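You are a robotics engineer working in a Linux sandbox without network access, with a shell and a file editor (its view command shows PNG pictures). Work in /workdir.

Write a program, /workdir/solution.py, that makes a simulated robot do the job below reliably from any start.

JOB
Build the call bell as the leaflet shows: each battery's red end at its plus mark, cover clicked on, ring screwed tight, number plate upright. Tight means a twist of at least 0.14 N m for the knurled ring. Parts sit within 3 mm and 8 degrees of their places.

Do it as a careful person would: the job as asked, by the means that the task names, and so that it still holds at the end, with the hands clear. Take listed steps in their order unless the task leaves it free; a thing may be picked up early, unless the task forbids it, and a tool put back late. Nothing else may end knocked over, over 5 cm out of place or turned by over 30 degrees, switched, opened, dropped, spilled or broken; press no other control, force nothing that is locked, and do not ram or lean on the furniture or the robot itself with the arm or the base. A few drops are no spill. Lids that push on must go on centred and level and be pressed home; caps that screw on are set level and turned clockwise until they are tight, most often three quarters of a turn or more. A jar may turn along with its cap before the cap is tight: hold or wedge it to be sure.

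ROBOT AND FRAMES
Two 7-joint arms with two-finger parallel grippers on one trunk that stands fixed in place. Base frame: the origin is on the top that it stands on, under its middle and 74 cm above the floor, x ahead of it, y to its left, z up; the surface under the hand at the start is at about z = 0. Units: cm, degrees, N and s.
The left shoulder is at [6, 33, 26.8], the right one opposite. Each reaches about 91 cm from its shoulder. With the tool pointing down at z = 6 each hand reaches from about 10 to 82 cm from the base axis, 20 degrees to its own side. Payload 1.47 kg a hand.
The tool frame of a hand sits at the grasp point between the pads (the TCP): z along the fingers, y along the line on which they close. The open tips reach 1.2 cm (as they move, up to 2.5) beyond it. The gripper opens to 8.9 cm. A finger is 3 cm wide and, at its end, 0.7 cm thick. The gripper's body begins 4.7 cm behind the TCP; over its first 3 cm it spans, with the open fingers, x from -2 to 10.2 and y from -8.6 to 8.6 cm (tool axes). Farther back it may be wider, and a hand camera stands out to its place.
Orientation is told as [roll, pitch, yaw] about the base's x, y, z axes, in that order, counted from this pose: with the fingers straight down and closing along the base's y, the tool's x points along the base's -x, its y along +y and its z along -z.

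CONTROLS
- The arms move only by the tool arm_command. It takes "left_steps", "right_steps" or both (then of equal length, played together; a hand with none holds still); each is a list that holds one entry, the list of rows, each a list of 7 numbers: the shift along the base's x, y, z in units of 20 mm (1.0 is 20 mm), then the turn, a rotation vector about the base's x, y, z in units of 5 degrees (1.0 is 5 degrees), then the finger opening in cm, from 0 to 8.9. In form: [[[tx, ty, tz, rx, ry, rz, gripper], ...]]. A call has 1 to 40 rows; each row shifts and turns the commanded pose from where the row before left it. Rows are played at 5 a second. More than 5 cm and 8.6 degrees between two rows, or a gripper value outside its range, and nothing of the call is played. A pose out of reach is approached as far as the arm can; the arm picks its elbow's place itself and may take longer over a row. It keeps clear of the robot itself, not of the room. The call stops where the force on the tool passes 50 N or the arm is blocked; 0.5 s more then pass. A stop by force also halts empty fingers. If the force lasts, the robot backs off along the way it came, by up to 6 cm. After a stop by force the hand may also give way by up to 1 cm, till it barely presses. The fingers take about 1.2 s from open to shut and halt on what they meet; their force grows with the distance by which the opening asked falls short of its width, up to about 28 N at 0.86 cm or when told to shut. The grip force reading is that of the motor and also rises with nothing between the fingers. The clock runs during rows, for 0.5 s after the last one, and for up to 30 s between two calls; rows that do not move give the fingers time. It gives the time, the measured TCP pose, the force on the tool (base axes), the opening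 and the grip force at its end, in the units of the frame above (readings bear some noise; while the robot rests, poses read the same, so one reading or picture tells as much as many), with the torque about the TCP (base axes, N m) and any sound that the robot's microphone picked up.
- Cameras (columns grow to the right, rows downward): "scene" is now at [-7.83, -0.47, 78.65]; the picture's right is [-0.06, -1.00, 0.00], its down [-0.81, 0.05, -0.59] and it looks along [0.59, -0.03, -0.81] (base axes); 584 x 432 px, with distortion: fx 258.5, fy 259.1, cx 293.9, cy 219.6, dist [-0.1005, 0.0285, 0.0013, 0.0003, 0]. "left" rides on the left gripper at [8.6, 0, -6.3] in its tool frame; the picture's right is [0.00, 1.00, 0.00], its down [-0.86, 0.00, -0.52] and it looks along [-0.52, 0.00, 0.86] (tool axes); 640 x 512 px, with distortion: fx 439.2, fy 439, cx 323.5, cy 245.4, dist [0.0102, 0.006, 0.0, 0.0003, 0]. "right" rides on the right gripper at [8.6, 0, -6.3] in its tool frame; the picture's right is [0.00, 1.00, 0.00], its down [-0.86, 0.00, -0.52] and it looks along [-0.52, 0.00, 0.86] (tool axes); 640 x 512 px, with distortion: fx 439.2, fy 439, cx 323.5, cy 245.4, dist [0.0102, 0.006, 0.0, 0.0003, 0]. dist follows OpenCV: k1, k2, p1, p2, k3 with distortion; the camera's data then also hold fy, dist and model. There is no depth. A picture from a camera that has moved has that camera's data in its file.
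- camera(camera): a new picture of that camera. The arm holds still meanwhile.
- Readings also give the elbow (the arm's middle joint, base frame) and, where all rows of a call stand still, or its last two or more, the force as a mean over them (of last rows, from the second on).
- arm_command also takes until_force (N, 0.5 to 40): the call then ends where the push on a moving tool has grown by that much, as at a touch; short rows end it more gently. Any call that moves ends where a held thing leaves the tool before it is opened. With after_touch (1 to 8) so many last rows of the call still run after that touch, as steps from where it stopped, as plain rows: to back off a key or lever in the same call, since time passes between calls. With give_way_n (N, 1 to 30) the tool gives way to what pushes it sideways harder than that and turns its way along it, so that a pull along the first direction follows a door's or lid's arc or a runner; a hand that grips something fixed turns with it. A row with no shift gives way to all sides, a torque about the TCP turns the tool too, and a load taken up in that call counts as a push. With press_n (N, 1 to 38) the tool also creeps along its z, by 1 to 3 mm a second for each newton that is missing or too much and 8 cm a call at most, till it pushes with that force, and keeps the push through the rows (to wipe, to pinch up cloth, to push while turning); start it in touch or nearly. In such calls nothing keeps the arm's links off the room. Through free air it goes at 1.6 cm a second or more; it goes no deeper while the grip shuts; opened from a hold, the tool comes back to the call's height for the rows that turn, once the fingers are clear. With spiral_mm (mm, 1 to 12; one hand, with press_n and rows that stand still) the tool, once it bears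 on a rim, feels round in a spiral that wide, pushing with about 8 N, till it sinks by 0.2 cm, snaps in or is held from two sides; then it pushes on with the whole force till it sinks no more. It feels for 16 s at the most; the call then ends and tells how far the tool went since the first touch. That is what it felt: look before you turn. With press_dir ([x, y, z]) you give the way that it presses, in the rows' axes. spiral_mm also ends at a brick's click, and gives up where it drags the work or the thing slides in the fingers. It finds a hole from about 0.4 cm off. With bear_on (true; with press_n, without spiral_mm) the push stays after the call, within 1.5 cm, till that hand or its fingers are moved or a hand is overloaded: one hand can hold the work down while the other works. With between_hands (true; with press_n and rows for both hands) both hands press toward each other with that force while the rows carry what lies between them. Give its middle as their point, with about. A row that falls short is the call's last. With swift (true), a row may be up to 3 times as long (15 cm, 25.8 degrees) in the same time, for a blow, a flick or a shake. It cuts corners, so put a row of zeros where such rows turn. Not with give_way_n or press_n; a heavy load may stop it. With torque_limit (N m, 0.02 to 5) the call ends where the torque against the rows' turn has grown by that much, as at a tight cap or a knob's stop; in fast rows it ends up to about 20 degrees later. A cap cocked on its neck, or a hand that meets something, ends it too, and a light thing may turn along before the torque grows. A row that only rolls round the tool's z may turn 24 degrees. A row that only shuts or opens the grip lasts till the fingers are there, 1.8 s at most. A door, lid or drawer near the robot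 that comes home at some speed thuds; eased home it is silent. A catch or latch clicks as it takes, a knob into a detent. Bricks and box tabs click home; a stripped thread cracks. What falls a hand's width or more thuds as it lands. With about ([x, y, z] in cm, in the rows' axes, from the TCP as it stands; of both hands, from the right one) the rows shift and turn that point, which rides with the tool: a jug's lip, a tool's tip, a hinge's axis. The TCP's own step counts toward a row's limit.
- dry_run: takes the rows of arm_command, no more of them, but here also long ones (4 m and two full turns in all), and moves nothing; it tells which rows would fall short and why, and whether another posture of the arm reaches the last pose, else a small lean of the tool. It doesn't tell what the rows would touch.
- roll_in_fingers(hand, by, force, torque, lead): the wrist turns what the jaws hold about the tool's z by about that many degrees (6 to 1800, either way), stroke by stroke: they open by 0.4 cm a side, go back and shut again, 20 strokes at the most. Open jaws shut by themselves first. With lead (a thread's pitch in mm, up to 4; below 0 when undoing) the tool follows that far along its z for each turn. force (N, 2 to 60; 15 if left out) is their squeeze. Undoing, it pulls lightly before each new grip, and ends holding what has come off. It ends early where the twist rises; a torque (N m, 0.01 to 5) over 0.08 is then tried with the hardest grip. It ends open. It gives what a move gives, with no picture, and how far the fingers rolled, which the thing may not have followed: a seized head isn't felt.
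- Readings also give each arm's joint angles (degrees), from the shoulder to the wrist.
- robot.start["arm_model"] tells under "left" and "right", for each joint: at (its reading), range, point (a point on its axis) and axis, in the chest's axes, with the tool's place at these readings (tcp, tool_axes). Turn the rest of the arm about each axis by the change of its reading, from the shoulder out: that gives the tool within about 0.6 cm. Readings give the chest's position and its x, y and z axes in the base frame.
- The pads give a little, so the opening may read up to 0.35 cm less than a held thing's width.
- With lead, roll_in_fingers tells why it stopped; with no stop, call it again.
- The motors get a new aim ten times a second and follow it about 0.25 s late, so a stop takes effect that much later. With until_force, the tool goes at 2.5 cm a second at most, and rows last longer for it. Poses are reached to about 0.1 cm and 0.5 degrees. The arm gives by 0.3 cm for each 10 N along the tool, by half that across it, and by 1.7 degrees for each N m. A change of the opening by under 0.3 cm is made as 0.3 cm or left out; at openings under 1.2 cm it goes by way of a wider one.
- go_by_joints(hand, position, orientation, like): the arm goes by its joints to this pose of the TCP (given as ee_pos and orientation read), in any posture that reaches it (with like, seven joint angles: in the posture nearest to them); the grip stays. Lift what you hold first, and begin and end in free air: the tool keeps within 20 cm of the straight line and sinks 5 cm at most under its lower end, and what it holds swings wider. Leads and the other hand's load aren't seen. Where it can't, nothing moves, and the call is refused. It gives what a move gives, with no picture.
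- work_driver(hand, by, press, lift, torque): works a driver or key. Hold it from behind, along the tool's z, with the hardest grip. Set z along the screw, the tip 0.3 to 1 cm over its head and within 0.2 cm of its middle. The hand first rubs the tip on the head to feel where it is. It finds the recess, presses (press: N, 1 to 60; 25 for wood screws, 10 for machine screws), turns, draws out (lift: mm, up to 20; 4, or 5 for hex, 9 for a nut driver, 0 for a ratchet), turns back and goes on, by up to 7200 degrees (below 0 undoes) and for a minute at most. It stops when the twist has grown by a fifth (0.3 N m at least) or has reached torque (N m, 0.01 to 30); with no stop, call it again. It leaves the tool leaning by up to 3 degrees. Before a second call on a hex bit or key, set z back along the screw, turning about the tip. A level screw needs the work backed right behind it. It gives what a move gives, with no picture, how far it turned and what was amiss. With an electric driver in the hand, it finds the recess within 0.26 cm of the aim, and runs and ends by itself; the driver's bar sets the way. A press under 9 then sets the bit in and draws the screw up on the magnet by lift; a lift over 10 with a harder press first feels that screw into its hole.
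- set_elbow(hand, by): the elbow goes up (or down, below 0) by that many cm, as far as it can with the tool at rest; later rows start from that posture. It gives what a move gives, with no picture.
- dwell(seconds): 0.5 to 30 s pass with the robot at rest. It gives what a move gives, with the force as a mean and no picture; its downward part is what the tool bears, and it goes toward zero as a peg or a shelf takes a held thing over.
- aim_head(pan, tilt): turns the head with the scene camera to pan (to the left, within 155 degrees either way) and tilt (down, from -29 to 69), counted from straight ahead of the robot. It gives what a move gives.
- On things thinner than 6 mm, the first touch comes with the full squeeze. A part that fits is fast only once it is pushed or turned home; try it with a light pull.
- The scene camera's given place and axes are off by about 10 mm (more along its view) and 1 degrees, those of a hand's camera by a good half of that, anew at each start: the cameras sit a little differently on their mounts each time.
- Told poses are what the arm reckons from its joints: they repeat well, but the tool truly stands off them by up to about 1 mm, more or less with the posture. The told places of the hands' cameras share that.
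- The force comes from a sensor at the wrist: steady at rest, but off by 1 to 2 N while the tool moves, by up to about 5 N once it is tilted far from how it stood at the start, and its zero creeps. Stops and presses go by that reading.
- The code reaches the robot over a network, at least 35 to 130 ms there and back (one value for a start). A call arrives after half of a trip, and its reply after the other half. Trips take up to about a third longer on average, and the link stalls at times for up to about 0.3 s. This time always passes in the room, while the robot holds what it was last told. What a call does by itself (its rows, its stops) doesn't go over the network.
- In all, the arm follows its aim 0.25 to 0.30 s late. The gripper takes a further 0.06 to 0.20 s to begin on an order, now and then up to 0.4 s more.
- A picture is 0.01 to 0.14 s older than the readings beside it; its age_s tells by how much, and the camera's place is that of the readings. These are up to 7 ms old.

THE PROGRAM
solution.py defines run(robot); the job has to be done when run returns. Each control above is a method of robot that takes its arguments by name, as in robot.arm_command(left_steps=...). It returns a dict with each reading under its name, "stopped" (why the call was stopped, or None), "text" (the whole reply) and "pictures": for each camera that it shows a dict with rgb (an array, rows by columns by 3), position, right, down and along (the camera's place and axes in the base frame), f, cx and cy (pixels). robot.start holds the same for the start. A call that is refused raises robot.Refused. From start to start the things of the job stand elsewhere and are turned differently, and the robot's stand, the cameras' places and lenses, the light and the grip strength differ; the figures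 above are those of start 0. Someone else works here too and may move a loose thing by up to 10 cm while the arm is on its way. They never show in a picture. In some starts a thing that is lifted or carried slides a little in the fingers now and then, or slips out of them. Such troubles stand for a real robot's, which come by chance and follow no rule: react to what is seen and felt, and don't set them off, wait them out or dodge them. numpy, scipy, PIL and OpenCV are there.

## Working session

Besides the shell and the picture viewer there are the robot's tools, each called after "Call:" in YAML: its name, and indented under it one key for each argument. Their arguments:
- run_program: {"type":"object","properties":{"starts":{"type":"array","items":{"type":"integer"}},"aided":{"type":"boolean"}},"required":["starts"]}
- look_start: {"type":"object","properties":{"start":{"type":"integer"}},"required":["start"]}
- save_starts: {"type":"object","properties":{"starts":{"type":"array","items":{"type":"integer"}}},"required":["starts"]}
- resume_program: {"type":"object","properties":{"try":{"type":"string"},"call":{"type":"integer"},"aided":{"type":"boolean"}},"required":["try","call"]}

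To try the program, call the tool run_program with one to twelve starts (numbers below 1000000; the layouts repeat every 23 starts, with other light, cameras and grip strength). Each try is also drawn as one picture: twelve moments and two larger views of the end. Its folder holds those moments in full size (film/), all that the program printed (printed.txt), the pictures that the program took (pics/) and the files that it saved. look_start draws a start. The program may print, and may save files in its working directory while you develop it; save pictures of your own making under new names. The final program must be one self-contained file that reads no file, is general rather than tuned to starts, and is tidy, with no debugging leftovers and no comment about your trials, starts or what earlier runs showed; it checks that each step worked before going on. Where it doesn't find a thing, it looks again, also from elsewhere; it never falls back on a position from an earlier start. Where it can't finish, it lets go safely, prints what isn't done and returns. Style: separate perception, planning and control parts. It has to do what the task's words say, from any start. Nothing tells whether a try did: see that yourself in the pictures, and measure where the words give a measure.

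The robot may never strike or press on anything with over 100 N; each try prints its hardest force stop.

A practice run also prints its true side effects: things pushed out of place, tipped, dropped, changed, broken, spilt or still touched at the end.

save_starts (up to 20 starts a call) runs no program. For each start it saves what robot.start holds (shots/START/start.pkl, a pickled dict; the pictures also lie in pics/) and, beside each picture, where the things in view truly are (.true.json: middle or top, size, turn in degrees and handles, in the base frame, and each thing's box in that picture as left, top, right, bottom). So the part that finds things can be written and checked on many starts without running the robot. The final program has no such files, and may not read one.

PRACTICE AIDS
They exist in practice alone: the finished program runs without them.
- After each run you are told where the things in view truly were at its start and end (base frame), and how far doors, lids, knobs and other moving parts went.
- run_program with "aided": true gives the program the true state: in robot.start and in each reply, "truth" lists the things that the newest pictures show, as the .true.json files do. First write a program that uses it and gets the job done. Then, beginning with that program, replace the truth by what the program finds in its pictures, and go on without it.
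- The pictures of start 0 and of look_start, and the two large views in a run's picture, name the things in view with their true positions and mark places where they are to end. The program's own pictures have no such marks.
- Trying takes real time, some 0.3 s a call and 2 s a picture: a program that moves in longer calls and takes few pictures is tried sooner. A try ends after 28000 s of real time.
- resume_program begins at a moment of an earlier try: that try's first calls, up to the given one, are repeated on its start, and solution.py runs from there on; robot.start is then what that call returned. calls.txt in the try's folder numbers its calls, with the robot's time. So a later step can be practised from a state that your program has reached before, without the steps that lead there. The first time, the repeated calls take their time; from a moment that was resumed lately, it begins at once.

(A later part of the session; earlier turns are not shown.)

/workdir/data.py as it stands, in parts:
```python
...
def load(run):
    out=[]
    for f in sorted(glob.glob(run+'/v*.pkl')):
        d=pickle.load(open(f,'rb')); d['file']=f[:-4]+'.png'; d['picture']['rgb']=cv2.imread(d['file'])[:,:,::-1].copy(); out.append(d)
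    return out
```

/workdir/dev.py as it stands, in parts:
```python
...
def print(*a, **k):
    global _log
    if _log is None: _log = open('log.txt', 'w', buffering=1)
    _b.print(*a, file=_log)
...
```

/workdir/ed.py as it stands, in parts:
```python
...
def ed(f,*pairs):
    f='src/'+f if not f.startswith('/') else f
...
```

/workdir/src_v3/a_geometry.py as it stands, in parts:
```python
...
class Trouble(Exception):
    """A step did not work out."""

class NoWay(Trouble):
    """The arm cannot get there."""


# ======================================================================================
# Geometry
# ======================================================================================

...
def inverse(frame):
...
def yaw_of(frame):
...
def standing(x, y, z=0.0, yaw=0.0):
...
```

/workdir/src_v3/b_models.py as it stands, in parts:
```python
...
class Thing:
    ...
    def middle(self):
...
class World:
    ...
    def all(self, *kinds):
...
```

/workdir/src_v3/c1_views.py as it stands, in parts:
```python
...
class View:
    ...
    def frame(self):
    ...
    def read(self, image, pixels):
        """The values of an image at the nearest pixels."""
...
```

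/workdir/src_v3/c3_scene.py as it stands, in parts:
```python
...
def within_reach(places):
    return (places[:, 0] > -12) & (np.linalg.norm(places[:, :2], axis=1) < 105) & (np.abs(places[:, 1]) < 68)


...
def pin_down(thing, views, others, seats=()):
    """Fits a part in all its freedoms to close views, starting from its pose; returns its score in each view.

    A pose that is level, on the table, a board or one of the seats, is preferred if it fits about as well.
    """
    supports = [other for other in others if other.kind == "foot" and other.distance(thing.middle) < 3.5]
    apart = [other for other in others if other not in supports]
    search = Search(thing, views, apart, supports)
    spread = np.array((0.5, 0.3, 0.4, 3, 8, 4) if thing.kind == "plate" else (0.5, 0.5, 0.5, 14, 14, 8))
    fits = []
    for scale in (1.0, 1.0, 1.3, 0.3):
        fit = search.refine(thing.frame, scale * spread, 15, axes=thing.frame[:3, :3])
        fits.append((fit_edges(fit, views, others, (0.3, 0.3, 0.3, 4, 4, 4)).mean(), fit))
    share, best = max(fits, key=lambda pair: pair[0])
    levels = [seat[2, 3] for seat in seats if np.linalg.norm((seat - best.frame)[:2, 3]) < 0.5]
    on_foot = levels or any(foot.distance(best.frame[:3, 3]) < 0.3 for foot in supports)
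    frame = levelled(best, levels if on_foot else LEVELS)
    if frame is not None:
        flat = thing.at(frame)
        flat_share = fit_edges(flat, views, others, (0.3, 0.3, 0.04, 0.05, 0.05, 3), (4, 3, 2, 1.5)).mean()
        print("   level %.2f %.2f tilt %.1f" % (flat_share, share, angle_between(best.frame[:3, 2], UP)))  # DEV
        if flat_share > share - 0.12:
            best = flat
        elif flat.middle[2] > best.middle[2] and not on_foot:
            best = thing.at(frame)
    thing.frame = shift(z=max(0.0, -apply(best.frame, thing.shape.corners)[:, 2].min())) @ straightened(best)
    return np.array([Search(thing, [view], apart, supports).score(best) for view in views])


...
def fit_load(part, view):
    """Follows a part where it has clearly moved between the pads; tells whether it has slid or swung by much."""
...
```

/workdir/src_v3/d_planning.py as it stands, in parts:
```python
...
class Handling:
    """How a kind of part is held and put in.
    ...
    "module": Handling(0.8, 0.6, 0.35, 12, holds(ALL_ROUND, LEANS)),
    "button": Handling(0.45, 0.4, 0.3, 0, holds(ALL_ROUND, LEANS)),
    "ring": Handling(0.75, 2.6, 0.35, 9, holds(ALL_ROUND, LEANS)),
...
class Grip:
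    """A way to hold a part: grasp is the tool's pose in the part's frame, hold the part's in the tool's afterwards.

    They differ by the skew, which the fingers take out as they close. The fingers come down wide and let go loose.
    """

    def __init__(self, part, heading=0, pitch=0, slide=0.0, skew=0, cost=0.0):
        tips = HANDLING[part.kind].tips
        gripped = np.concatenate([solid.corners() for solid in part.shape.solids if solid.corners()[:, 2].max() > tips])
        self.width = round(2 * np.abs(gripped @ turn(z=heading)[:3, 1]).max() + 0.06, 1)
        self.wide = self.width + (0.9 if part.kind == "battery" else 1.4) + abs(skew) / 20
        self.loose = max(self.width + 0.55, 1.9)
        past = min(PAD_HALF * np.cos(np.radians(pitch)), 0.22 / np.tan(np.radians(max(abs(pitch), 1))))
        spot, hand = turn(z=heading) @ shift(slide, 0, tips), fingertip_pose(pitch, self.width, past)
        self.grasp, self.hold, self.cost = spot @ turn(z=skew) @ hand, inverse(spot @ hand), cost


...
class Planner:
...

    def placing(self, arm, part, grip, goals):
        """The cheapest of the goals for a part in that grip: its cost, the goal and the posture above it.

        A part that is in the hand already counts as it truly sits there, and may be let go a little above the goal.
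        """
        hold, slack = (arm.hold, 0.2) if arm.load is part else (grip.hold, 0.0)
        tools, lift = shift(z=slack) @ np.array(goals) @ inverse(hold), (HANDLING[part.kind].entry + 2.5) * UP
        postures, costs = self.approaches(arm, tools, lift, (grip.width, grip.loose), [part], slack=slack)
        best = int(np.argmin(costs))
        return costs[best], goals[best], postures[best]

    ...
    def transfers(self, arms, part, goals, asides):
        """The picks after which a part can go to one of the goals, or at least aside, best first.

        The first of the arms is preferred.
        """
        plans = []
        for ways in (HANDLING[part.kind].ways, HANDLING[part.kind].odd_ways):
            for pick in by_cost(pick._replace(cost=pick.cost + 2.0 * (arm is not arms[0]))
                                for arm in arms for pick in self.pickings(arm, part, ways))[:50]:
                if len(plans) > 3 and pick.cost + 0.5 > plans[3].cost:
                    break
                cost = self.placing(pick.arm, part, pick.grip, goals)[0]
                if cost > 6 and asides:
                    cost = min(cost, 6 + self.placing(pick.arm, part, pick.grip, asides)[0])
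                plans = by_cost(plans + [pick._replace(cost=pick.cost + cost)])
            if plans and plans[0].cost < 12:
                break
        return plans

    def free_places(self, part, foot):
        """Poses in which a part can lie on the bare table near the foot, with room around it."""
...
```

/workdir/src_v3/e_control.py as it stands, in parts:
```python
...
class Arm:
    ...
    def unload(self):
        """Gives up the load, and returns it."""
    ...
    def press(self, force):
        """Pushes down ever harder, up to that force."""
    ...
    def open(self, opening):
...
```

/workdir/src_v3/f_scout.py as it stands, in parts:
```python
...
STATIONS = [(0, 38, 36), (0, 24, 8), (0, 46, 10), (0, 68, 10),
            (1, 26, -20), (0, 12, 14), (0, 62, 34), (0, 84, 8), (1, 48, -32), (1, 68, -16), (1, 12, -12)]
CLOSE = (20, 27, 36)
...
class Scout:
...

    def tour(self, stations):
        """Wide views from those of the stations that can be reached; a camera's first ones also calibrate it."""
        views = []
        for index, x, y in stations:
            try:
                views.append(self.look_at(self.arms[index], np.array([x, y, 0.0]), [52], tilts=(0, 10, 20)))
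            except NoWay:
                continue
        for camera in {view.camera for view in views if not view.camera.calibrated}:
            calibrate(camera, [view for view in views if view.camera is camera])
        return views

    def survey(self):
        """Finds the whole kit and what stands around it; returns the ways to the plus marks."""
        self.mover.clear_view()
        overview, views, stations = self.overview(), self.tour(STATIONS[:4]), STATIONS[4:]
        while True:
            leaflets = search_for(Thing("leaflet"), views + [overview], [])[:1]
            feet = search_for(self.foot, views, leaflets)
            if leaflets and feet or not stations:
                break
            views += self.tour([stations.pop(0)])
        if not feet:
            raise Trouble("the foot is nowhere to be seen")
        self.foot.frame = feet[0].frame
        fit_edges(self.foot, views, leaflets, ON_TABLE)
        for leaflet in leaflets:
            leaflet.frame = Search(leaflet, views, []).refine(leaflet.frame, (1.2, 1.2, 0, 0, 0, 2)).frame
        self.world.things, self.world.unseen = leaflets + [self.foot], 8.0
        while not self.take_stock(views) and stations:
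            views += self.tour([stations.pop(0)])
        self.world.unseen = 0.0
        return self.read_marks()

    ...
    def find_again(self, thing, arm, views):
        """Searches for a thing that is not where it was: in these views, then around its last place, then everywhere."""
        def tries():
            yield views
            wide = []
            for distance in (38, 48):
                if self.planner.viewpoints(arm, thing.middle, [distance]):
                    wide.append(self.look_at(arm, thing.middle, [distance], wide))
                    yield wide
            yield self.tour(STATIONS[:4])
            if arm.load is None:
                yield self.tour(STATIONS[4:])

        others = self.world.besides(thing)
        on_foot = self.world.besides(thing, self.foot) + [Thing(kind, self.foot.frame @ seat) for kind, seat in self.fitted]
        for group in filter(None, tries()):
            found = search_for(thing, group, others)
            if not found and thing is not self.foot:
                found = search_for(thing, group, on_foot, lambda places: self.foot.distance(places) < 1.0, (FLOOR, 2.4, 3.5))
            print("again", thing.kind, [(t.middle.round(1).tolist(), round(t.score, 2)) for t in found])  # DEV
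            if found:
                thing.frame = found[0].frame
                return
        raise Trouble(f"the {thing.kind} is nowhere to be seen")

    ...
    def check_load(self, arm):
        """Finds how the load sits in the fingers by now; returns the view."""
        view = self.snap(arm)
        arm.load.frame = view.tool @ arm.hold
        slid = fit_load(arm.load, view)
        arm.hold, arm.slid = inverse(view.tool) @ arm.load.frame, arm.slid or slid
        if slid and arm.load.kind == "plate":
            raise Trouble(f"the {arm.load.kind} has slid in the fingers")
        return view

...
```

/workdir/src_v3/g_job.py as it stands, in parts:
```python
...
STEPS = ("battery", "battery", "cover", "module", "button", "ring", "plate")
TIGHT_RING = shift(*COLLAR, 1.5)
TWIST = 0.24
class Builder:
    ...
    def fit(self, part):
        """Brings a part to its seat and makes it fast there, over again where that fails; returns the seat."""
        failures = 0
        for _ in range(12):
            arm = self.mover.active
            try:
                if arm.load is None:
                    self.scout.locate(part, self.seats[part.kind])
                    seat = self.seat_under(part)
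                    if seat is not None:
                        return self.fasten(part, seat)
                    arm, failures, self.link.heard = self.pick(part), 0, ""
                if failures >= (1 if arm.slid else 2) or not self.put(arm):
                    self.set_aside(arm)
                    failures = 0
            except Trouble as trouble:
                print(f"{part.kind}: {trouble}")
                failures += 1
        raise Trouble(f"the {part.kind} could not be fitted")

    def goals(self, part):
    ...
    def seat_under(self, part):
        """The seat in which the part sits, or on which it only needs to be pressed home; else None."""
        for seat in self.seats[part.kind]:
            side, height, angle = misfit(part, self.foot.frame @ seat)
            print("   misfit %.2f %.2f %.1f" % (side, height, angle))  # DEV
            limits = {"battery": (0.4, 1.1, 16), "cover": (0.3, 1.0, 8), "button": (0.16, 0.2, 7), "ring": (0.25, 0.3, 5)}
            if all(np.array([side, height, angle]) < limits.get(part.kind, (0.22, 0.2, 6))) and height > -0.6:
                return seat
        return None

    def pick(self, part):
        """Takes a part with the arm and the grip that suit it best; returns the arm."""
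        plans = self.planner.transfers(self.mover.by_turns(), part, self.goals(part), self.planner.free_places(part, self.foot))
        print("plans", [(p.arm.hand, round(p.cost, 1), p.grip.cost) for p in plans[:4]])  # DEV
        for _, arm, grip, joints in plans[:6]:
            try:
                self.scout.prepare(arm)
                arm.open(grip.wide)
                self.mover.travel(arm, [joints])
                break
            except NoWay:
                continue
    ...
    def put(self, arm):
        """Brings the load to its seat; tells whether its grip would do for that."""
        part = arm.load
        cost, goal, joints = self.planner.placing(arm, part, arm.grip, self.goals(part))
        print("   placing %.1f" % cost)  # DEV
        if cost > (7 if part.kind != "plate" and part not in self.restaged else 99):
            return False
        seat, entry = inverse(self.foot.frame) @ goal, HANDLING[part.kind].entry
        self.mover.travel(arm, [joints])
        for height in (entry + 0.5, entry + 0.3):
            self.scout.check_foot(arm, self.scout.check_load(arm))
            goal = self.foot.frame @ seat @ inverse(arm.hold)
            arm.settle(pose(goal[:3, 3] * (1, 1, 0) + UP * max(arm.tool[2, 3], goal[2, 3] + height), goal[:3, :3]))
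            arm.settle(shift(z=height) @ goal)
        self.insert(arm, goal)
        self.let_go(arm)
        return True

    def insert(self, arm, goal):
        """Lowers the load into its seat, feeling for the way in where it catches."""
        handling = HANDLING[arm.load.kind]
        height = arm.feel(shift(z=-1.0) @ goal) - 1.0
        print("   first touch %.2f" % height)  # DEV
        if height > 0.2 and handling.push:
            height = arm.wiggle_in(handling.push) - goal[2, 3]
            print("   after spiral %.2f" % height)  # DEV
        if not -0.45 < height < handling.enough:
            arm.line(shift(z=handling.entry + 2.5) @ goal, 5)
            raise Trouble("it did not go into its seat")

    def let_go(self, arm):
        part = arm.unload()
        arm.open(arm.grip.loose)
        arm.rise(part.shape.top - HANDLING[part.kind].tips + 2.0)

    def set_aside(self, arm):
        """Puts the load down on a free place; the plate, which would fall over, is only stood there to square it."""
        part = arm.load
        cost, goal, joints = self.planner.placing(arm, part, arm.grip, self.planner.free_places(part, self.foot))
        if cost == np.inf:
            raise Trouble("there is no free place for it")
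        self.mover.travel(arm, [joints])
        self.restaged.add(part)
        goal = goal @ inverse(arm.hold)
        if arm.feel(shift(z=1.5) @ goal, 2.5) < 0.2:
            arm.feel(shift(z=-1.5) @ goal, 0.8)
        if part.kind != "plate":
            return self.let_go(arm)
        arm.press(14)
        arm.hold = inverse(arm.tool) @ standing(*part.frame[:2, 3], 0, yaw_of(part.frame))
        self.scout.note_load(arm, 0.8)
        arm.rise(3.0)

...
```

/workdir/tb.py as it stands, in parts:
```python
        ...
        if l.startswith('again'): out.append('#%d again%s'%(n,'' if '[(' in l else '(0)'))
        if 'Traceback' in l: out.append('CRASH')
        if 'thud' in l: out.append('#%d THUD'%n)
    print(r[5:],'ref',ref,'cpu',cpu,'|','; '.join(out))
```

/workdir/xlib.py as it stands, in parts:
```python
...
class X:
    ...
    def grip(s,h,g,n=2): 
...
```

View /workdir/v/a.png

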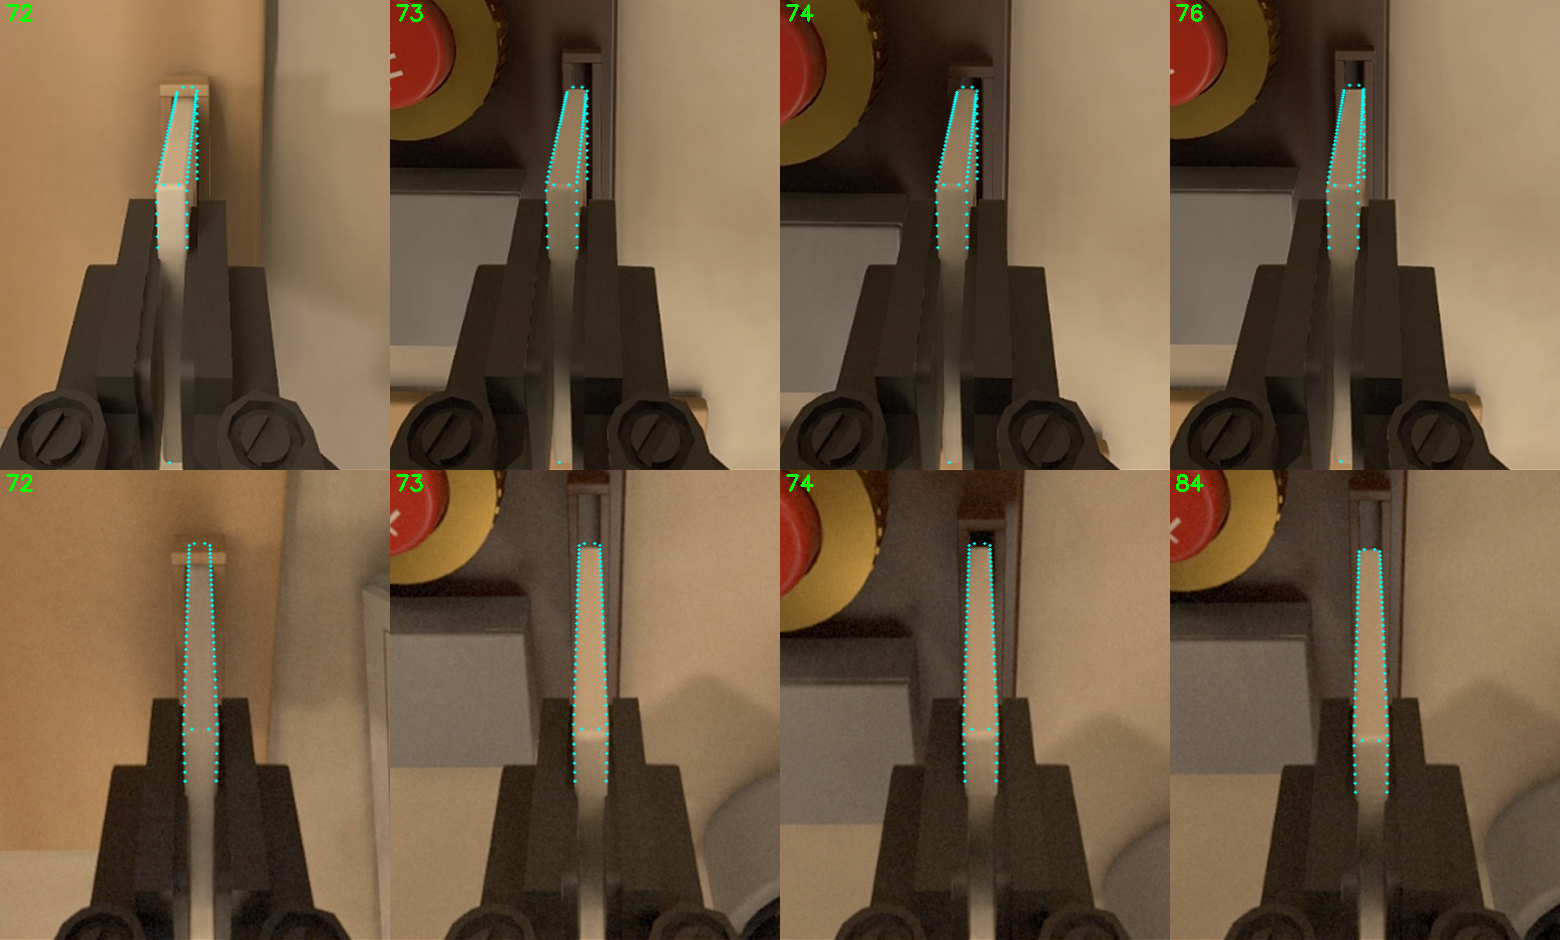

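```bash
cd /workdir && cat > p1.py <<'EOF'
from ed import ed
ed('c3_scene.py','''        if flat_share > share - 0.12:
            best = flat
        elif flat.middle[2] > best.middle[2] and not on_foot:
''','''        if flat_share > share - 0.12:
            best = flat
        elif -0.15 < flat.middle[2] - best.middle[2] < (0.15 if on_foot else np.inf):
''','(places[:, 0] > -12)','(places[:, 0] > -30)')
ed('a_geometry.py','''class NoWay(Trouble):
    """The arm cannot get there."""
''','''class NoWay(Trouble):
    """The arm cannot get there."""


class Lost(Trouble):
    """A thing is nowhere to be seen."""
''')
ed('f_scout.py','''(0, 84, 8), (1, 48, -32), (1, 68, -16), (1, 12, -12)]''','''(0, 84, 8), (0, -10, 22),
            (1, 48, -32), (1, 76, -18), (1, 12, -12), (1, -10, -22)]''',
'''    def tour(self, stations):''','''    def tour(self, stations, earlier=()):''','''[52], tilts=(0, 10, 20)))''','''[52], earlier, tilts=(0, 10, 20)))''',
'''            yield self.tour(STATIONS[:4])
            if arm.load is None:
                yield self.tour(STATIONS[4:])
''','''            for stations in 2 * [STATIONS[:4], STATIONS[5:9], STATIONS[4:5] + STATIONS[9:]]:
                latest = self.tour([each for each in stations if arm.load is None or self.arms[each[0]] is arm], wide)
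                wide = wide + latest
                yield latest
''','''raise Trouble(f"the {thing.kind} is nowhere to be seen")''','''raise Lost(f"the {thing.kind} is nowhere to be seen")''',
'''raise Trouble("the foot is nowhere''','''raise Lost("the foot is nowhere''',
'''        slid = fit_load(arm.load, view)
        arm.hold, arm.slid = inverse(view.tool) @ arm.load.frame, arm.slid or slid
        if slid and arm.load.kind == "plate":
            raise Trouble(f"the {arm.load.kind} has slid in the fingers")
''','''        if arm.load.kind != "plate":
            arm.slid |= fit_load(arm.load, view)
            arm.hold = inverse(view.tool) @ arm.load.frame
''','''"""Finds how the load sits in the fingers by now; returns the view."""''','''"""Finds how the load sits in the fingers by now, unless it is the plate, which shows only its edge; returns the view."""''')
ed('d_planning.py','"button": Handling(0.45, 0.4, 0.3, 0,','"button": Handling(0.45, 0.4, 0.3, 6,',
'''    def placing(self, arm, part, grip, goals):''','''    def placing(self, arm, part, grip, goals, as_held=False):''',
'''        A part that is in the hand already counts as it truly sits there, and may be let go a little above the goal.''','''        With as_held, the part counts as it truly sits in the hand, and may be let go a little above the goal.''',
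'if arm.load is part else','if as_held else')
ed('g_job.py','''        cost, goal, joints = self.planner.placing(arm, part, arm.grip, self.goals(part))
''','''        cost, goal, joints = self.planner.placing(arm, part, arm.grip, self.goals(part), as_held=True)
''','''        if cost > (7 if part.kind != "plate" and part not in self.restaged else 99):
''','''        if arm.grip.by_ends or cost > (7 if part.kind != "plate" and part not in self.restaged else 99):
''','self.planner.free_places(part, self.foot))\n        if cost','self.planner.free_places(part, self.foot), as_held=True)\n        if cost',
'height > 0.2 and handling.push:','height > 0.2:',
'''            limits = {"battery": (0.4, 1.1, 16), "cover": (0.3, 1.0, 8), "button": (0.16, 0.2, 7), "ring": (0.25, 0.3, 5)}
            if all(np.array([side, height, angle]) < limits.get(part.kind, (0.22, 0.2, 6))) and height > -0.6:
''','''            if all(np.array([side, height, angle]) < ON_SEAT[part.kind]) and height > -0.6:
''','''TIGHT_RING =''','''ON_SEAT = {"battery": (0.4, 1.1, 16), "cover": (0.3, 1.0, 8), "module": (0.22, 0.2, 6), "button": (0.27, 0.2, 15),
           "ring": (0.25, 0.3, 5), "plate": (0.3, 0.4, 5)}
TIGHT_RING =''',
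'''            except Trouble as trouble:
                print(f"{part.kind}: {trouble}")
''','''            except Lost:
                raise
            except Trouble as trouble:
                print(f"{part.kind}: {trouble}")
''',
'''        arm.press(14)
        arm.hold = inverse(arm.tool) @ standing(*part.frame[:2, 3], 0, yaw_of(part.frame))
''','''        arm.unload()
        arm.open(1.25)
        arm.open(0.0)
        arm.load, arm.hold = part, inverse(arm.tool) @ standing(*part.frame[:2, 3], 0, yaw_of(part.frame))
''','''the plate, which would fall over, is only stood there to square it."""''','''the plate, which would fall over, only settles there between the fingers."""''')
ed('d_planning.py','''        self.loose = max(self.width + 0.55, 1.9)
''','''        self.loose = max(self.width + 0.55, 1.9)
        self.by_ends = part.kind == "battery" and heading % 180 == 90
''','''                cost = self.placing(pick.arm, part, pick.grip, goals)[0]
''','''                cost = np.inf if pick.grip.by_ends else self.placing(pick.arm, part, pick.grip, goals)[0]
''','''let go loose.
''','''let go loose.
    A battery that is held by its ends does not go into its bay.
''')
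EOF
python p1.py; ./build.sh
```

```text
(no output)
```

Call:
run_program:
  starts: [4,3,7,12,13,15,17,19,20,21,22,24]
  aided: true

```text
start 4: the program ran to its end; ended at 286 s after 163 calls; force stops 0; side effects: none; picture: runs/024_start4/film.png
truly, at the start (base frame, cm): call bell foot middle [39.1, 14.2, 1.4], turned -172.0 degrees; bell battery middle [19.9, 25.5, 0.7], turned -109.0 degrees; bell battery middle [6.8, 3.1, 0.7], turned 59.0 degrees; radio module middle [61.4, 18.5, 2.1], turned 65.0 degrees; bell button middle [67.4, 15.7, 1.5], turned -2.0 degrees; table number plate middle [57.4, 3.9, 4.0], turned 176.0 degrees; battery cover middle [26.0, -0.4, 1.8], turned 96.0 degrees; knurled ring middle [52.7, 11.6, 2.1], turned -91.0 degrees; call bell leaflet middle [39.5, -17.4, 13.3], turned 173.0 degrees; bell parts board middle [58.0, 11.4, 1.0], turned 176.0 degrees; battery board middle [19.4, 8.8, 0.9], turned 180.0 degrees
truly, at the end (base frame, cm): call bell foot middle [39.0, 14.3, 1.4], turned -170.0 degrees; bell battery middle [36.5, 15.1, 2.4], turned -171.0 degrees; radio module middle [61.4, 18.5, 2.1], turned 65.0 degrees; bell button middle [67.4, 15.7, 1.5], turned -2.0 degrees; table number plate middle [57.4, 3.9, 4.0], turned 176.0 degrees; battery cover middle [34.8, 14.9, 3.3], turned 11.0 degrees; knurled ring middle [52.7, 11.6, 2.1], turned -91.0 degrees
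Not done: cover, module, button, ring, plate (the cover could not be fitted)

start 3: the program ran to its end; ended at 581 s after 348 calls; force stops 0; side effects: none; picture: runs/024_start3/film.png
truly, at the start (base frame, cm): call bell foot middle [49.2, 17.4, 1.4], turned 174.0 degrees; bell battery middle [35.1, 23.2, 1.7], turned -148.0 degrees; bell battery middle [27.6, 18.4, 1.7], turned -175.0 degrees; radio module middle [63.9, 25.8, 2.1], turned -149.0 degrees; bell button middle [78.9, 13.9, 1.8], turned 67.0 degrees; table number plate middle [71.4, 9.9, 4.0], turned -176.0 degrees; battery cover middle [34.5, 10.4, 2.1], turned -64.0 degrees; knurled ring middle [71.0, 16.4, 2.1], turned -176.0 degrees; call bell leaflet middle [52.9, -6.4, 13.3], turned -176.0 degrees; battery board middle [30.5, 13.6, 0.9], turned -175.0 degrees; bell parts board middle [70.9, 17.4, 1.0], turned -176.0 degrees
truly, at the end (base frame, cm): call bell foot middle [48.9, 17.1, 1.4], turned 177.0 degrees; bell button middle [52.7, 18.1, 3.8], turned 44.0 degrees; table number plate middle [48.7, 13.2, 4.4], turned 177.0 degrees; battery cover middle [45.3, 18.5, 2.5], turned -4.0 degrees; knurled ring middle [52.7, 18.1, 2.6], turned 144.0 degrees
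The call bell is built.

start 7: the program ran to its end; ended at 393 s after 252 calls; force stops 0; side effects: none; picture: runs/024_start7/film.png
truly, at the start (base frame, cm): call bell foot middle [49.9, 9.8, 1.4], turned -90.0 degrees; bell battery middle [35.8, 16.5, 1.7], turned -79.0 degrees; bell battery middle [19.1, 26.2, 0.7], turned 132.0 degrees; radio module middle [60.2, 4.6, 1.7], turned 141.0 degrees; bell button middle [79.1, 14.2, 1.4], turned 79.0 degrees; table number plate middle [69.7, 5.9, 4.0], turned -179.0 degrees; battery cover middle [24.8, 4.9, 2.1], turned 25.0 degrees; knurled ring middle [62.2, 13.3, 2.1], turned -104.0 degrees; call bell leaflet middle [47.6, -11.2, 13.3], turned -176.0 degrees; battery board middle [30.5, 10.8, 0.9], turned -180.0 degrees; bell parts board middle [69.5, 13.4, 1.0], turned -179.0 degrees
truly, at the end (base frame, cm): call bell foot middle [49.7, 9.9, 1.4], turned -91.0 degrees; radio module middle [53.9, 23.7, 1.1], turned 169.0 degrees; bell button middle [79.1, 14.2, 1.4], turned 79.0 degrees; table number plate middle [69.7, 5.9, 4.0], turned -179.0 degrees; battery cover middle [48.5, 6.2, 2.5], turned -91.0 degrees; knurled ring middle [62.2, 13.3, 2.1], turned -104.0 degrees
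Not done: module, button, ring, plate (the module could not be fitted)

start 12: the program ran to its end; ended at 732 s after 417 calls; force stops 0; side effects: none; picture: runs/024_start12/film.png
truly, at the start (base frame, cm): call bell foot middle [52.3, 11.1, 1.4], turned 110.0 degrees; bell battery middle [33.0, 15.1, 1.7], turned -145.0 degrees; bell battery middle [26.3, 18.7, 1.7], turned -151.0 degrees; radio module middle [65.7, 12.8, 2.1], turned 19.0 degrees; bell button middle [79.3, -1.2, 1.6], turned 33.0 degrees; table number plate middle [69.9, -4.1, 4.0], turned 174.0 degrees; battery cover middle [35.6, 4.1, 2.1], turned 177.0 degrees; knurled ring middle [64.0, 1.4, 2.1], turned -88.0 degrees; call bell leaflet middle [39.8, -17.4, 13.3], turned 168.0 degrees; battery board middle [30.4, 9.7, 0.9], turned 162.0 degrees
truly, at the end (base frame, cm): call bell foot middle [52.2, 10.6, 1.4], turned 111.0 degrees; bell button middle [54.7, 7.6, 3.8], turned 36.0 degrees; table number plate middle [48.5, 9.2, 4.4], turned 111.0 degrees; battery cover middle [52.0, 14.5, 2.5], turned 111.0 degrees; knurled ring middle [54.6, 7.6, 2.6], turned -112.0 degrees
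The call bell is built.

start 13: the program ran to its end; ended at 1057 s after 645 calls; force stops 0; side effects: none; picture: runs/024_start13/film.png
truly, at the start (base frame, cm): call bell foot middle [50.5, 9.9, 1.4], turned -74.0 degrees; bell battery middle [38.9, 18.9, 1.7], turned 147.0 degrees; bell battery middle [28.7, 13.3, 1.7], turned -125.0 degrees; radio module middle [62.9, 18.9, 1.9], turned -96.0 degrees; bell button middle [62.8, -1.4, 1.6], turned 77.0 degrees; table number plate middle [70.9, 2.7, 4.0], turned -167.0 degrees; battery cover middle [29.8, 3.8, 2.1], turned 37.0 degrees; knurled ring middle [74.9, 11.8, 2.1], turned -58.0 degrees; call bell leaflet middle [54.4, -16.7, 13.3], turned 175.0 degrees; battery board middle [32.0, 11.0, 0.9], turned 175.0 degrees; bell parts board middle [69.2, 10.0, 1.0], turned -167.0 degrees
truly, at the end (base frame, cm): call bell foot middle [50.2, 10.0, 1.4], turned -73.0 degrees; bell button middle [48.0, 13.2, 3.8], turned 66.0 degrees; table number plate middle [57.6, 24.8, 0.3], turned -50.0 degrees; battery cover middle [50.1, 6.1, 2.5], turned 107.0 degrees; knurled ring middle [48.0, 13.2, 2.6], turned -36.0 degrees
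Not done: plate (the plate is nowhere to be seen)

start 15: the program ran to its end; ended at 923 s after 553 calls; force stops 0; side effects: none; picture: runs/024_start15/film.png
truly, at the start (base frame, cm): call bell foot middle [52.7, 14.3, 1.4], turned 77.0 degrees; bell battery middle [41.3, 9.4, 0.7], turned 126.0 degrees; bell battery middle [24.7, 15.7, 1.7], turned -30.0 degrees; radio module middle [79.0, 15.6, 2.1], turned -130.0 degrees; bell button middle [71.7, 13.9, 1.8], turned -81.0 degrees; table number plate middle [69.8, -0.1, 4.0], turned 177.0 degrees; battery cover middle [33.9, 2.3, 2.1], turned -15.0 degrees; knurled ring middle [64.0, 5.6, 2.1], turned -32.0 degrees; call bell leaflet middle [47.9, -16.9, 13.3], turned 172.0 degrees; battery board middle [30.3, 8.6, 0.9], turned 169.0 degrees
truly, at the end (base frame, cm): call bell foot middle [52.5, 14.1, 1.4], turned 76.0 degrees; bell button middle [52.7, 10.2, 3.8], turned -48.0 degrees; table number plate middle [48.7, 15.1, 4.4], turned 76.0 degrees; battery cover middle [54.5, 17.5, 2.5], turned -104.0 degrees; knurled ring middle [52.8, 10.3, 2.6], turned 2.0 degrees
The call bell is built.

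start 17: the program ran to its end; ended at 534 s after 322 calls; force stops 0; side effects: none; picture: runs/024_start17/film.png
truly, at the start (base frame, cm): call bell foot middle [52.9, 5.7, 1.4], turned -104.0 degrees; bell battery middle [36.7, 15.4, 1.7], turned -170.0 degrees; bell battery middle [27.7, 14.3, 1.7], turned -107.0 degrees; radio module middle [68.1, 20.4, 1.8], turned 152.0 degrees; bell button middle [74.4, 7.1, 1.8], turned -93.0 degrees; table number plate middle [69.8, 2.6, 4.0], turned 180.0 degrees; battery cover middle [32.1, 3.5, 2.1], turned -116.0 degrees; knurled ring middle [67.5, 7.4, 2.1], turned -96.0 degrees; call bell leaflet middle [44.2, -16.1, 13.3], turned 173.0 degrees; battery board middle [35.1, 10.1, 0.9], turned -170.0 degrees; bell parts board middle [69.9, 10.1, 1.0], turned 180.0 degrees
truly, at the end (base frame, cm): call bell foot middle [52.7, 5.7, 1.4], turned -104.0 degrees; bell button middle [52.5, 9.6, 3.8], turned -148.0 degrees; table number plate middle [56.5, 4.8, 4.4], turned -105.0 degrees; battery cover middle [50.6, 2.5, 2.5], turned -104.0 degrees; knurled ring middle [52.5, 9.6, 2.6], turned -59.0 degrees
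The call bell is built.

start 19: the program ran to its end; ended at 532 s after 315 calls; force stops 0; side effects: none; picture: runs/024_start19/film.png
truly, at the start (base frame, cm): call bell foot middle [45.7, 8.3, 1.4], turned -152.0 degrees; bell battery middle [29.2, 16.2, 1.7], turned -176.0 degrees; bell battery middle [20.3, 13.1, 1.7], turned 152.0 degrees; radio module middle [74.2, 5.0, 2.1], turned 71.0 degrees; bell button middle [59.6, 8.2, 1.8], turned 169.0 degrees; table number plate middle [66.3, 5.7, 4.0], turned 176.0 degrees; battery cover middle [28.8, 2.4, 2.1], turned -51.0 degrees; knurled ring middle [66.5, 13.2, 2.1], turned -10.0 degrees; call bell leaflet middle [45.4, -13.7, 13.3], turned -175.0 degrees; battery board middle [27.0, 11.0, 0.9], turned -176.0 degrees
truly, at the end (base frame, cm): call bell foot middle [45.5, 8.6, 1.4], turned -150.0 degrees; bell button middle [48.1, 11.5, 3.8], turned 161.0 degrees; table number plate middle [47.5, 5.2, 4.4], turned -150.0 degrees; battery cover middle [41.7, 7.8, 2.5], turned 30.0 degrees; knurled ring middle [48.1, 11.4, 2.6], turned 13.0 degrees
The call bell is built.

start 20: the program ran to its end; ended at 650 s after 366 calls; force stops 0; side effects: none; picture: runs/024_start20/film.png
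truly, at the start (base frame, cm): call bell foot middle [45.5, 15.5, 1.4], turned -167.0 degrees; bell battery middle [33.2, 17.8, 1.7], turned -131.0 degrees; bell battery middle [15.6, 10.3, 0.7], turned 58.0 degrees; radio module middle [72.7, 12.2, 2.1], turned -166.0 degrees; bell button middle [57.4, 19.6, 1.8], turned -109.0 degrees; table number plate middle [66.7, 6.9, 4.0], turned -170.0 degrees; battery cover middle [31.9, 3.9, 2.1], turned -171.0 degrees; knurled ring middle [59.4, 10.9, 2.1], turned -91.0 degrees; call bell leaflet middle [41.3, -12.0, 13.3], turned -179.0 degrees; battery board middle [27.2, 9.2, 0.9], turned -174.0 degrees; bell parts board middle [65.4, 14.3, 1.0], turned -170.0 degrees
truly, at the end (base frame, cm): call bell foot middle [43.1, 14.9, 1.4], turned -164.0 degrees; radio module middle [46.3, 17.0, 2.5], turned -49.0 degrees; bell button middle [57.4, 19.6, 1.8], turned -109.0 degrees; table number plate middle [66.7, 6.9, 4.0], turned -170.0 degrees; battery cover middle [39.2, 15.1, 2.5], turned -164.0 degrees; knurled ring middle [59.3, 10.9, 2.1], turned -91.0 degrees
Not done: module, button, ring, plate (the module could not be fitted)

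start 21: the program ran to its end; ended at 573 s after 339 calls; force stops 0; side effects: none; picture: runs/024_start21/film.png
truly, at the start (base frame, cm): call bell foot middle [44.3, 15.3, 1.4], turned -49.0 degrees; bell battery middle [29.9, 18.6, 1.7], turned 24.0 degrees; bell battery middle [18.7, 9.7, 1.5], turned -90.0 degrees; radio module middle [60.0, 20.3, 2.1], turned -52.0 degrees; bell button middle [66.6, 21.9, 1.8], turned -83.0 degrees; table number plate middle [65.3, 4.8, 4.0], turned -170.0 degrees; battery cover middle [31.7, 9.1, 2.1], turned 9.0 degrees; knurled ring middle [71.1, 10.7, 2.1], turned 6.0 degrees; call bell leaflet middle [36.7, -15.2, 13.3], turned -176.0 degrees; battery board middle [26.0, 11.5, 0.9], turned -170.0 degrees
truly, at the end (base frame, cm): call bell foot middle [44.1, 15.6, 1.4], turned -50.0 degrees; bell button middle [40.7, 17.7, 3.8], turned 154.0 degrees; table number plate middle [47.1, 18.1, 4.4], turned -50.0 degrees; battery cover middle [45.5, 12.0, 2.5], turned -50.0 degrees; knurled ring middle [40.8, 17.7, 2.6], turned 77.0 degrees
The call bell is built.

start 22: the program ran to its end; ended at 595 s after 334 calls; force stops 0; side effects: none; picture: runs/024_start22/film.png
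truly, at the start (base frame, cm): call bell foot middle [52.3, 12.9, 1.4], turned -94.0 degrees; bell battery middle [35.6, 13.4, 1.7], turned 120.0 degrees; bell battery middle [28.9, 16.7, 1.7], turned 176.0 degrees; radio module middle [65.3, 6.8, 1.9], turned 69.0 degrees; bell button middle [76.1, 24.4, 1.8], turned -121.0 degrees; table number plate middle [74.2, 9.3, 4.0], turned -174.0 degrees; battery cover middle [26.0, 6.0, 2.1], turned -77.0 degrees; knurled ring middle [73.6, 15.8, 2.1], turned -174.0 degrees; call bell leaflet middle [61.3, -11.6, 13.3], turned -175.0 degrees; battery board middle [31.0, 11.5, 0.9], turned 176.0 degrees
truly, at the end (base frame, cm): call bell foot middle [52.1, 12.9, 1.4], turned -94.0 degrees; bell button middle [51.1, 16.7, 3.8], turned 180.0 degrees; table number plate middle [56.0, 12.6, 4.4], turned -94.0 degrees; battery cover middle [50.7, 9.3, 2.5], turned 86.0 degrees; knurled ring middle [51.2, 16.7, 2.6], turned 134.0 degrees
The call bell is built.

start 24: the program ran to its end; ended at 477 s after 297 calls; force stops 0; side effects: none; picture: runs/024_start24/film.png
truly, at the start (base frame, cm): call bell foot middle [53.4, 13.1, 1.4], turned -102.0 degrees; bell battery middle [40.9, 15.9, 1.7], turned -98.0 degrees; bell battery middle [22.0, 8.9, 0.7], turned 8.0 degrees; radio module middle [72.5, 22.4, 1.7], turned -56.0 degrees; bell button middle [71.2, 13.1, 1.8], turned -62.0 degrees; table number plate middle [76.8, 4.9, 4.0], turned -173.0 degrees; battery cover middle [37.7, 4.1, 2.1], turned 46.0 degrees; knurled ring middle [78.4, 11.3, 2.1], turned -81.0 degrees; call bell leaflet middle [55.0, -16.9, 13.3], turned -177.0 degrees; battery board middle [34.1,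 8.1, 0.9], turned -180.0 degrees
truly, at the end (base frame, cm): call bell foot middle [53.2, 13.2, 1.4], turned -102.0 degrees; bell button middle [52.9, 17.0, 3.8], turned -37.0 degrees; table number plate middle [57.1, 12.3, 4.4], turned -103.0 degrees; battery cover middle [51.3, 9.8, 2.5], turned 78.0 degrees; knurled ring middle [52.9, 17.0, 2.6], turned -122.0 degrees
The call bell is built.
```

```bash
cd /workdir; python - <<'EOF'
s=open('/workdir/tb.py').read()
s=s.replace("    print(r[5:]","    o=[]\n    for x in out:\n        n,t=x.split(' ',1)\n        if o and o[-1].split(' ',1)[1]==t: o[-1]=o[-1].replace(' ',','+n[1:]+' ',1)\n        else: o.append(x)\n    out=o\n    print(r[5:]").replace("out.append('CRASH')","out.append('# CRASH')")
open('/workdir/tb.py','w').write(s)
EOF
python tb.py 024
```

```text
024_start3 ref 0 cpu 12.8 | #101 bat:slipped out of fingers
024_start4 ref 2 cpu 12.2 | #84 bat:slipped out of fingers; #88,132 again; #158 cov:it did not go into its seat; #158,158,158,158,158,158,158,158,158,158,158 cov:there is no free place for it
024_start7 ref 3 cpu 11.5 | #185 mod:is no longer where it was; #197 mod:fingers did not close on it; #203,209,215,221,227,233,239,245,251 mod:is no longer where it was
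024_start12 ref 0 cpu 11.7 | #81 bat:slipped out of fingers; #110 again; #217,228,265,277 but:it did not go into its seat
024_start13 ref 3 cpu 11.9 | #223 but:it did not go into its seat; #273 again; #327,330 pla:left hand met something on its way; #337 pla:slipped out of fingers; #341,343,345 again(0); #353 again; #357 again(0); #359 again; #363,365 again(0); #367 again; #374,380 pla:is no longer where it was; #384 again; #388,390,392,400,412,426 again(0); #437 again; #441 again(0); #443 again; #447,449,451 again(0); #459 again; #459 pla:cannot be made out clearly; #463 again(0); #465 again; #469,471,473,481 again(0); #493 again; #497 again(0); #499 again; #503,505,511 again(0); #519 again; #519 pla:cannot be made out clearly; #523,525,527 again(0); #535 again; #539,541,543,551 again(0); #563 again; #567,569,571,581,592,606,617,628,642 again(0)
024_start15 ref 0 cpu 11.7 | #57,72,89,104,119,134,149,164,181,196 bat:it is not home yet; #323 mod:it did not go into its seat; #393 mod:there is no way to get hold of it; #421 again
024_start17 ref 0 cpu 11.8 | #221 rin:slipped out of fingers
024_start19 ref 0 cpu 11.9 | 
024_start20 ref 0 cpu 12.1 | #160 THUD; #160 mod:slipped out of fingers; #208,219 mod:it did not go into its seat; #221 mod:slipped out of fingers; #296,310 mod:it did not go into its seat
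024_start21 ref 0 cpu 12.5 | #222 but:it did not go into its seat
024_start22 ref 0 cpu 11.8 | #73 bat:slipped out of fingers; #77 again; #90 bat:fingers did not close on it; #94 again
024_start24 ref 0 cpu 11.7 | 
```

```bash
cd /workdir && f() { python lg.py "$@" | grep -v "level\|refit\|foot \|misfit" | sed 's/{.*}//; s/cpu[0-9.]*//' | cut -c1-165; }; f 024_start4 s 127 158 | uniq | head -22; echo; f 024_start7 s 150 204; echo; f 024_start13 a 318 338 | grep -v picture
```

```text
128/p34 locate battery [36.6 14.95 2.35] yaw -80.6 tilt 1.5 [0.71 0.77]
132/p36 locate cover [26.44 0.08 2.08] yaw 99.4 tilt 0.0 [0.17 0.09]
132/p36 again cover [([31.1, 1.0, 1.1], 0.6)]
136/p38 locate cover [30.91 1.39 1.71] yaw 60.0 tilt 9.1 [0.83 0.79]
136/p38 plans [('left', (1.7), 0.0), ('left', (2.5), 1.2), ('left', (3.3), 2.0), ('left', (3.3), 0.7)]
140/p39  check cover 0.92 [0.01 0.03 -0. -0.09 0.09 0.14]
144/p40  imprint cover 0.23 370 299
144/p40  true-est [-0.08 -0.02 -0.]
145/p40  placing 1.7
148/p41  load cover steady 0.24 [0.55 0.26 0.24 0.39 0.37] change [0. 0. 0.] [0. -0. -0.]
148/p41  true-est [-0.09 -0.01 0.07]
150/p42  load cover steady 0.26 [0.55 0.22 0.21 0.37 0.59] change [0.2 -0.01 -0.24] [-5.31 0.97 3.3]
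150/p42  true-est [-0.29 -0.11 -0.19]
155/p42  first touch 1.86
 #156 t272  ar l [34.96, 14.47, 5.03] [-5.3, 0.5, -169.0] F [-0.2, 0.3, 0.3] Mz 0.01 w 6.39  ['the left tool went since the first touch: [-0.05, -0.29, -0.57]', 'sto
157/p42  after spiral 1.30
158/p42 cover: it did not go into its seat
158/p42 cover: there is no free place for it
158/p42 Not done: cover, module, button, ring, plate (the cover could not be fitted)

150/p35  touch 0.16
151/p35  pressed 0.03 heard: snap
157/p37 locate cover [48.44 6.21 2.41] yaw -91.0 tilt 0.6 [0.81 0.79]
161/p39 locate module [60.13 4.65 1.63] yaw -115.6 tilt 22.5 [0.64 0.75]
161/p39 plans [('left', (5.0), 1.2), ('left', (5.2), 0.7), ('left', (5.4), 1.2), ('left', (5.9), 1.6)]
165/p40  check module 0.91 [0.06 0.03 0. 0.03 -0.02 0.46]
171/p41  imprint module 0.26 426 352
171/p41  true-est [-0.02 0.04 0.08]
172/p41  placing inf
182/p43 locate module [53.83 24.08 2.49] yaw -100.6 tilt 20.8 [0.66 0.59]
182/p43 plans [('left', (2.2), 0.7), ('left', (2.7), 0.7), ('left', (2.8), 0.7), ('left', (3.1), 0.7)]
185/p44  check module 0.00 [0. 0. 0. 0. 0. 0.]
185/p44 module: the module is no longer where it was
189/p46 locate module [53.72 24.39 2.56] yaw -94.5 tilt 22.9 [0.64 0.62]
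189/p46 plans [('left', (2.1), 0.0), ('left', (2.3), 0.0), ('left', (2.7), 0.7), ('left', (3.1), 0.7)]
192/p47  check module 0.39 [-0.07 0.02 -0. 0.02 0.04 0.47]
197/p47 module: the fingers did not close on it
201/p49 locate module [53.68 23.64 2.38] yaw -72.7 tilt 28.0 [0.65 0.62]
201/p49 plans [('left', (2.3), 0.7), ('left', (2.6), 0.0), ('left', (2.7), 0.0), ('left', (2.7), 0.7)]
203/p50  check module 0.13 [0. 0.02 0. 0.01 0.01 0.12]
203/p50 module: the module is no longer where it was

 #318 t562  go l [70.27, 2.58, 13.28] [-0.2, 12.0, -167.3] F [0.4, 0.0, 0.2] Mz 0.02 w 1.85 q [27, 48, 1, 66, -10, 58, 45] dq 1
319/p75  check plate 1.00 [0. -0.14 -0. 0.04 -0.04 -0.3]
 #320 t565  ar l [70.96, 2.69, 10.11] [0.3, 11.8, -167.0] F [0.5, 0.0, 0.5] Mz 0.01 w 1.85 
 #321 t567  ar l [71.0, 2.58, 7.29] [-0.2, 12.4, -167.6] F [0.5, 0.1, 0.3] Mz 0.01 w 1.85 
 #322 t569  ar l [71.0, 2.61, 7.29] [-0.3, 12.4, -167.6] F [0.6, 1.0, 0.4] Mz 0.04 w 0.47
323/p76  imprint plate 0.92 179 63
323/p76  true-est [-0.14 0.01 0.01]
 #324 t571  ar l [70.9, 2.63, 10.07] [0.2, 11.9, -167.6] F [0.6, 0.5, 0.2] Mz 0.0 w 0.47
324/p76  placing 0.5
 #325 t574  go l [53.96, 11.17, 11.39] [0.2, 11.7, -73.3] F [0.4, 0.3, 0.4] Mz 0.02 w 0.52 q [29, 24, -2, 104, -9, 61, 139] dq 0
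 #327 t575  ar l [54.09, 11.11, 10.77] [0.2, 12.1, -73.4] F [0.5, 0.0, 0.8] Mz 0.02 w 0.47  ['stopped in row 4 (left hand): TOUCHt']
327/p77 plate: the left hand met something on its way
327/p77  placing 0.0
 #328 t576  go l [53.96, 11.13, 11.38] [0.2, 12.2, -73.4] F [0.3, 0.1, 0.0] Mz 0.01 w 0.47 q [29, 24, -2, 103, -9, 61, 140] dq 0
 #330 t578  ar l [54.03, 11.21, 10.68] [0.2, 11.7, -72.9] F [0.3, 0.3, 1.0] Mz 0.01 w 0.52  ['stopped in row 4 (left hand): TOUCHt']
330/p78 plate: the left hand met something on its way
 #331 t579  go l [52.44, 25.39, 12.82] [-0.2, 12.0, -73.3] F [0.5, 0.0, 0.1] Mz 0.01 w 0.57 q [15, 12, -2, 119, -12, 56, 128] dq 0
 #332 t580  go l [53.21, 28.08, 9.96] [-0.1, 12.0, -73.3] F [0.6, -0.3, 0.4] Mz 0.0 w 0.57 q [13, 15, -3, 120, -13, 51, 125] dq 1
 #333 t582  ar l [53.28, 27.95, 9.32] [0.0, 11.9, -73.2] F [0.1, 0.1, 1.2] Mz 0.01 w 0.57  ['stopped in row 4 (left hand): TOUCHt']
 #334 t583  ar l [53.28, 28.02, 9.3] [0.0, 11.9, -73.2] F [0.4, 0.0, 0.5] Mz 0.01 w 1.2
 #335 t585  ar l [53.28, 28.02, 9.3] [0.0, 11.9, -73.2] F [0.3, 0.0, 0.5] Mz 0.01 w 0.0
336/p79  imprint plate 0.00 0 0
336/p79  true-est [5.56 -7.17 -2.71]
 #337 t586  ar l [53.21, 28.05, 12.33] [0.0, 11.9, -73.2] F [0.7, 0.2, 0.5] Mz 0.01 w 0.0
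337/p79 plate: the plate slipped out of the fingers
 #338 t588  go l [51.69, 32.24, 14.57] [0.1, 0.1, -44.9] F [0.7, -0.1, 0.6] Mz 0.01 w 0.0 q [8, 4, -7, 127, 0, 49, 136] dq 7
```

```bash
cd /workdir && cat > e23.py <<'EOF'
import sys,cv2,numpy as np
ims=[]
for a in sys.argv[1:]:
    run,ns=a.split(':')
    for n in map(int,ns.split(',')):
        im=cv2.imread('runs/%s/v%03d.png'%(run,n))[60:512,100:552]; im=cv2.resize((255*(im/255.)**.7).astype(np.uint8),(330,330),interpolation=cv2.INTER_AREA); cv2.putText(im,run[9:]+':%d'%n,(5,20),0,.6,(0,255,0),2); ims.append(im)
c=5 if len(ims)>8 else 4; ims+=[ims[0]*0]*(-len(ims)%c); cv2.imwrite('v/a.png',np.vstack([np.hstack(ims[i:i+c]) for i in range(0,len(ims),c)]))
EOF
python e23.py 024_start13:76,77,78 024_start7:40,41,42,43 024_start4:39,40,41 024_start20:42,43,44,45,46; python lg.py 024_start20 s 150 225 | grep "locate\|module:\|touch\|spiral " | cut -c1-140
```

```text
150/p39 locate module [72.65 12.09 2.01] yaw -54.7 tilt 0.0 [0.8 0.74]
160/p41 module: the module slipped out of the fingers
164/p43 locate module [63.06 14.65 2.37] yaw -97.4 tilt 17.6 [0.69 0.68]
182/p47  first touch 0.32
 #183 t314 cpu0.0 ar l [48.37, 17.34, 5.03] [-0.3, -0.7, 179.3] F [-0.1, 0.2, 0.3] Mz -0.01 w 3.88 {'press_n': 12, 'press_dir': [0.0, 0.0, -
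184/p47  after spiral 0.30
190/p49 locate module [48.4 17.39 2.84] yaw -132.4 tilt 2.3 [0.72 0.71]
205/p53  first touch 0.37
 #206 t353 cpu0.0 ar l [48.01, 17.37, 5.03] [1.1, 0.7, -151.2] F [1.0, 0.2, 0.5] Mz -0.01 w 3.88 {'press_n': 12, 'press_dir': [0.0, 0.0, -1.
207/p53  after spiral 0.39
208/p53 module: it did not go into its seat
216/p55  first touch 0.39
 #217 t381 cpu0.0 ar l [47.63, 17.14, 5.02] [0.4, 0.9, -150.4] F [7.4, 4.6, 5.3] Mz 0.05 w 3.88 {'press_n': 12, 'press_dir': [0.0, 0.0, -1.0
218/p55  after spiral 0.38
219/p55 module: it did not go into its seat
221/p55 module: the module slipped out of the fingers
225/p57 locate module [44.7 27.78 1.38] yaw -116.9 tilt 1.2 [0.73 0.73]
```

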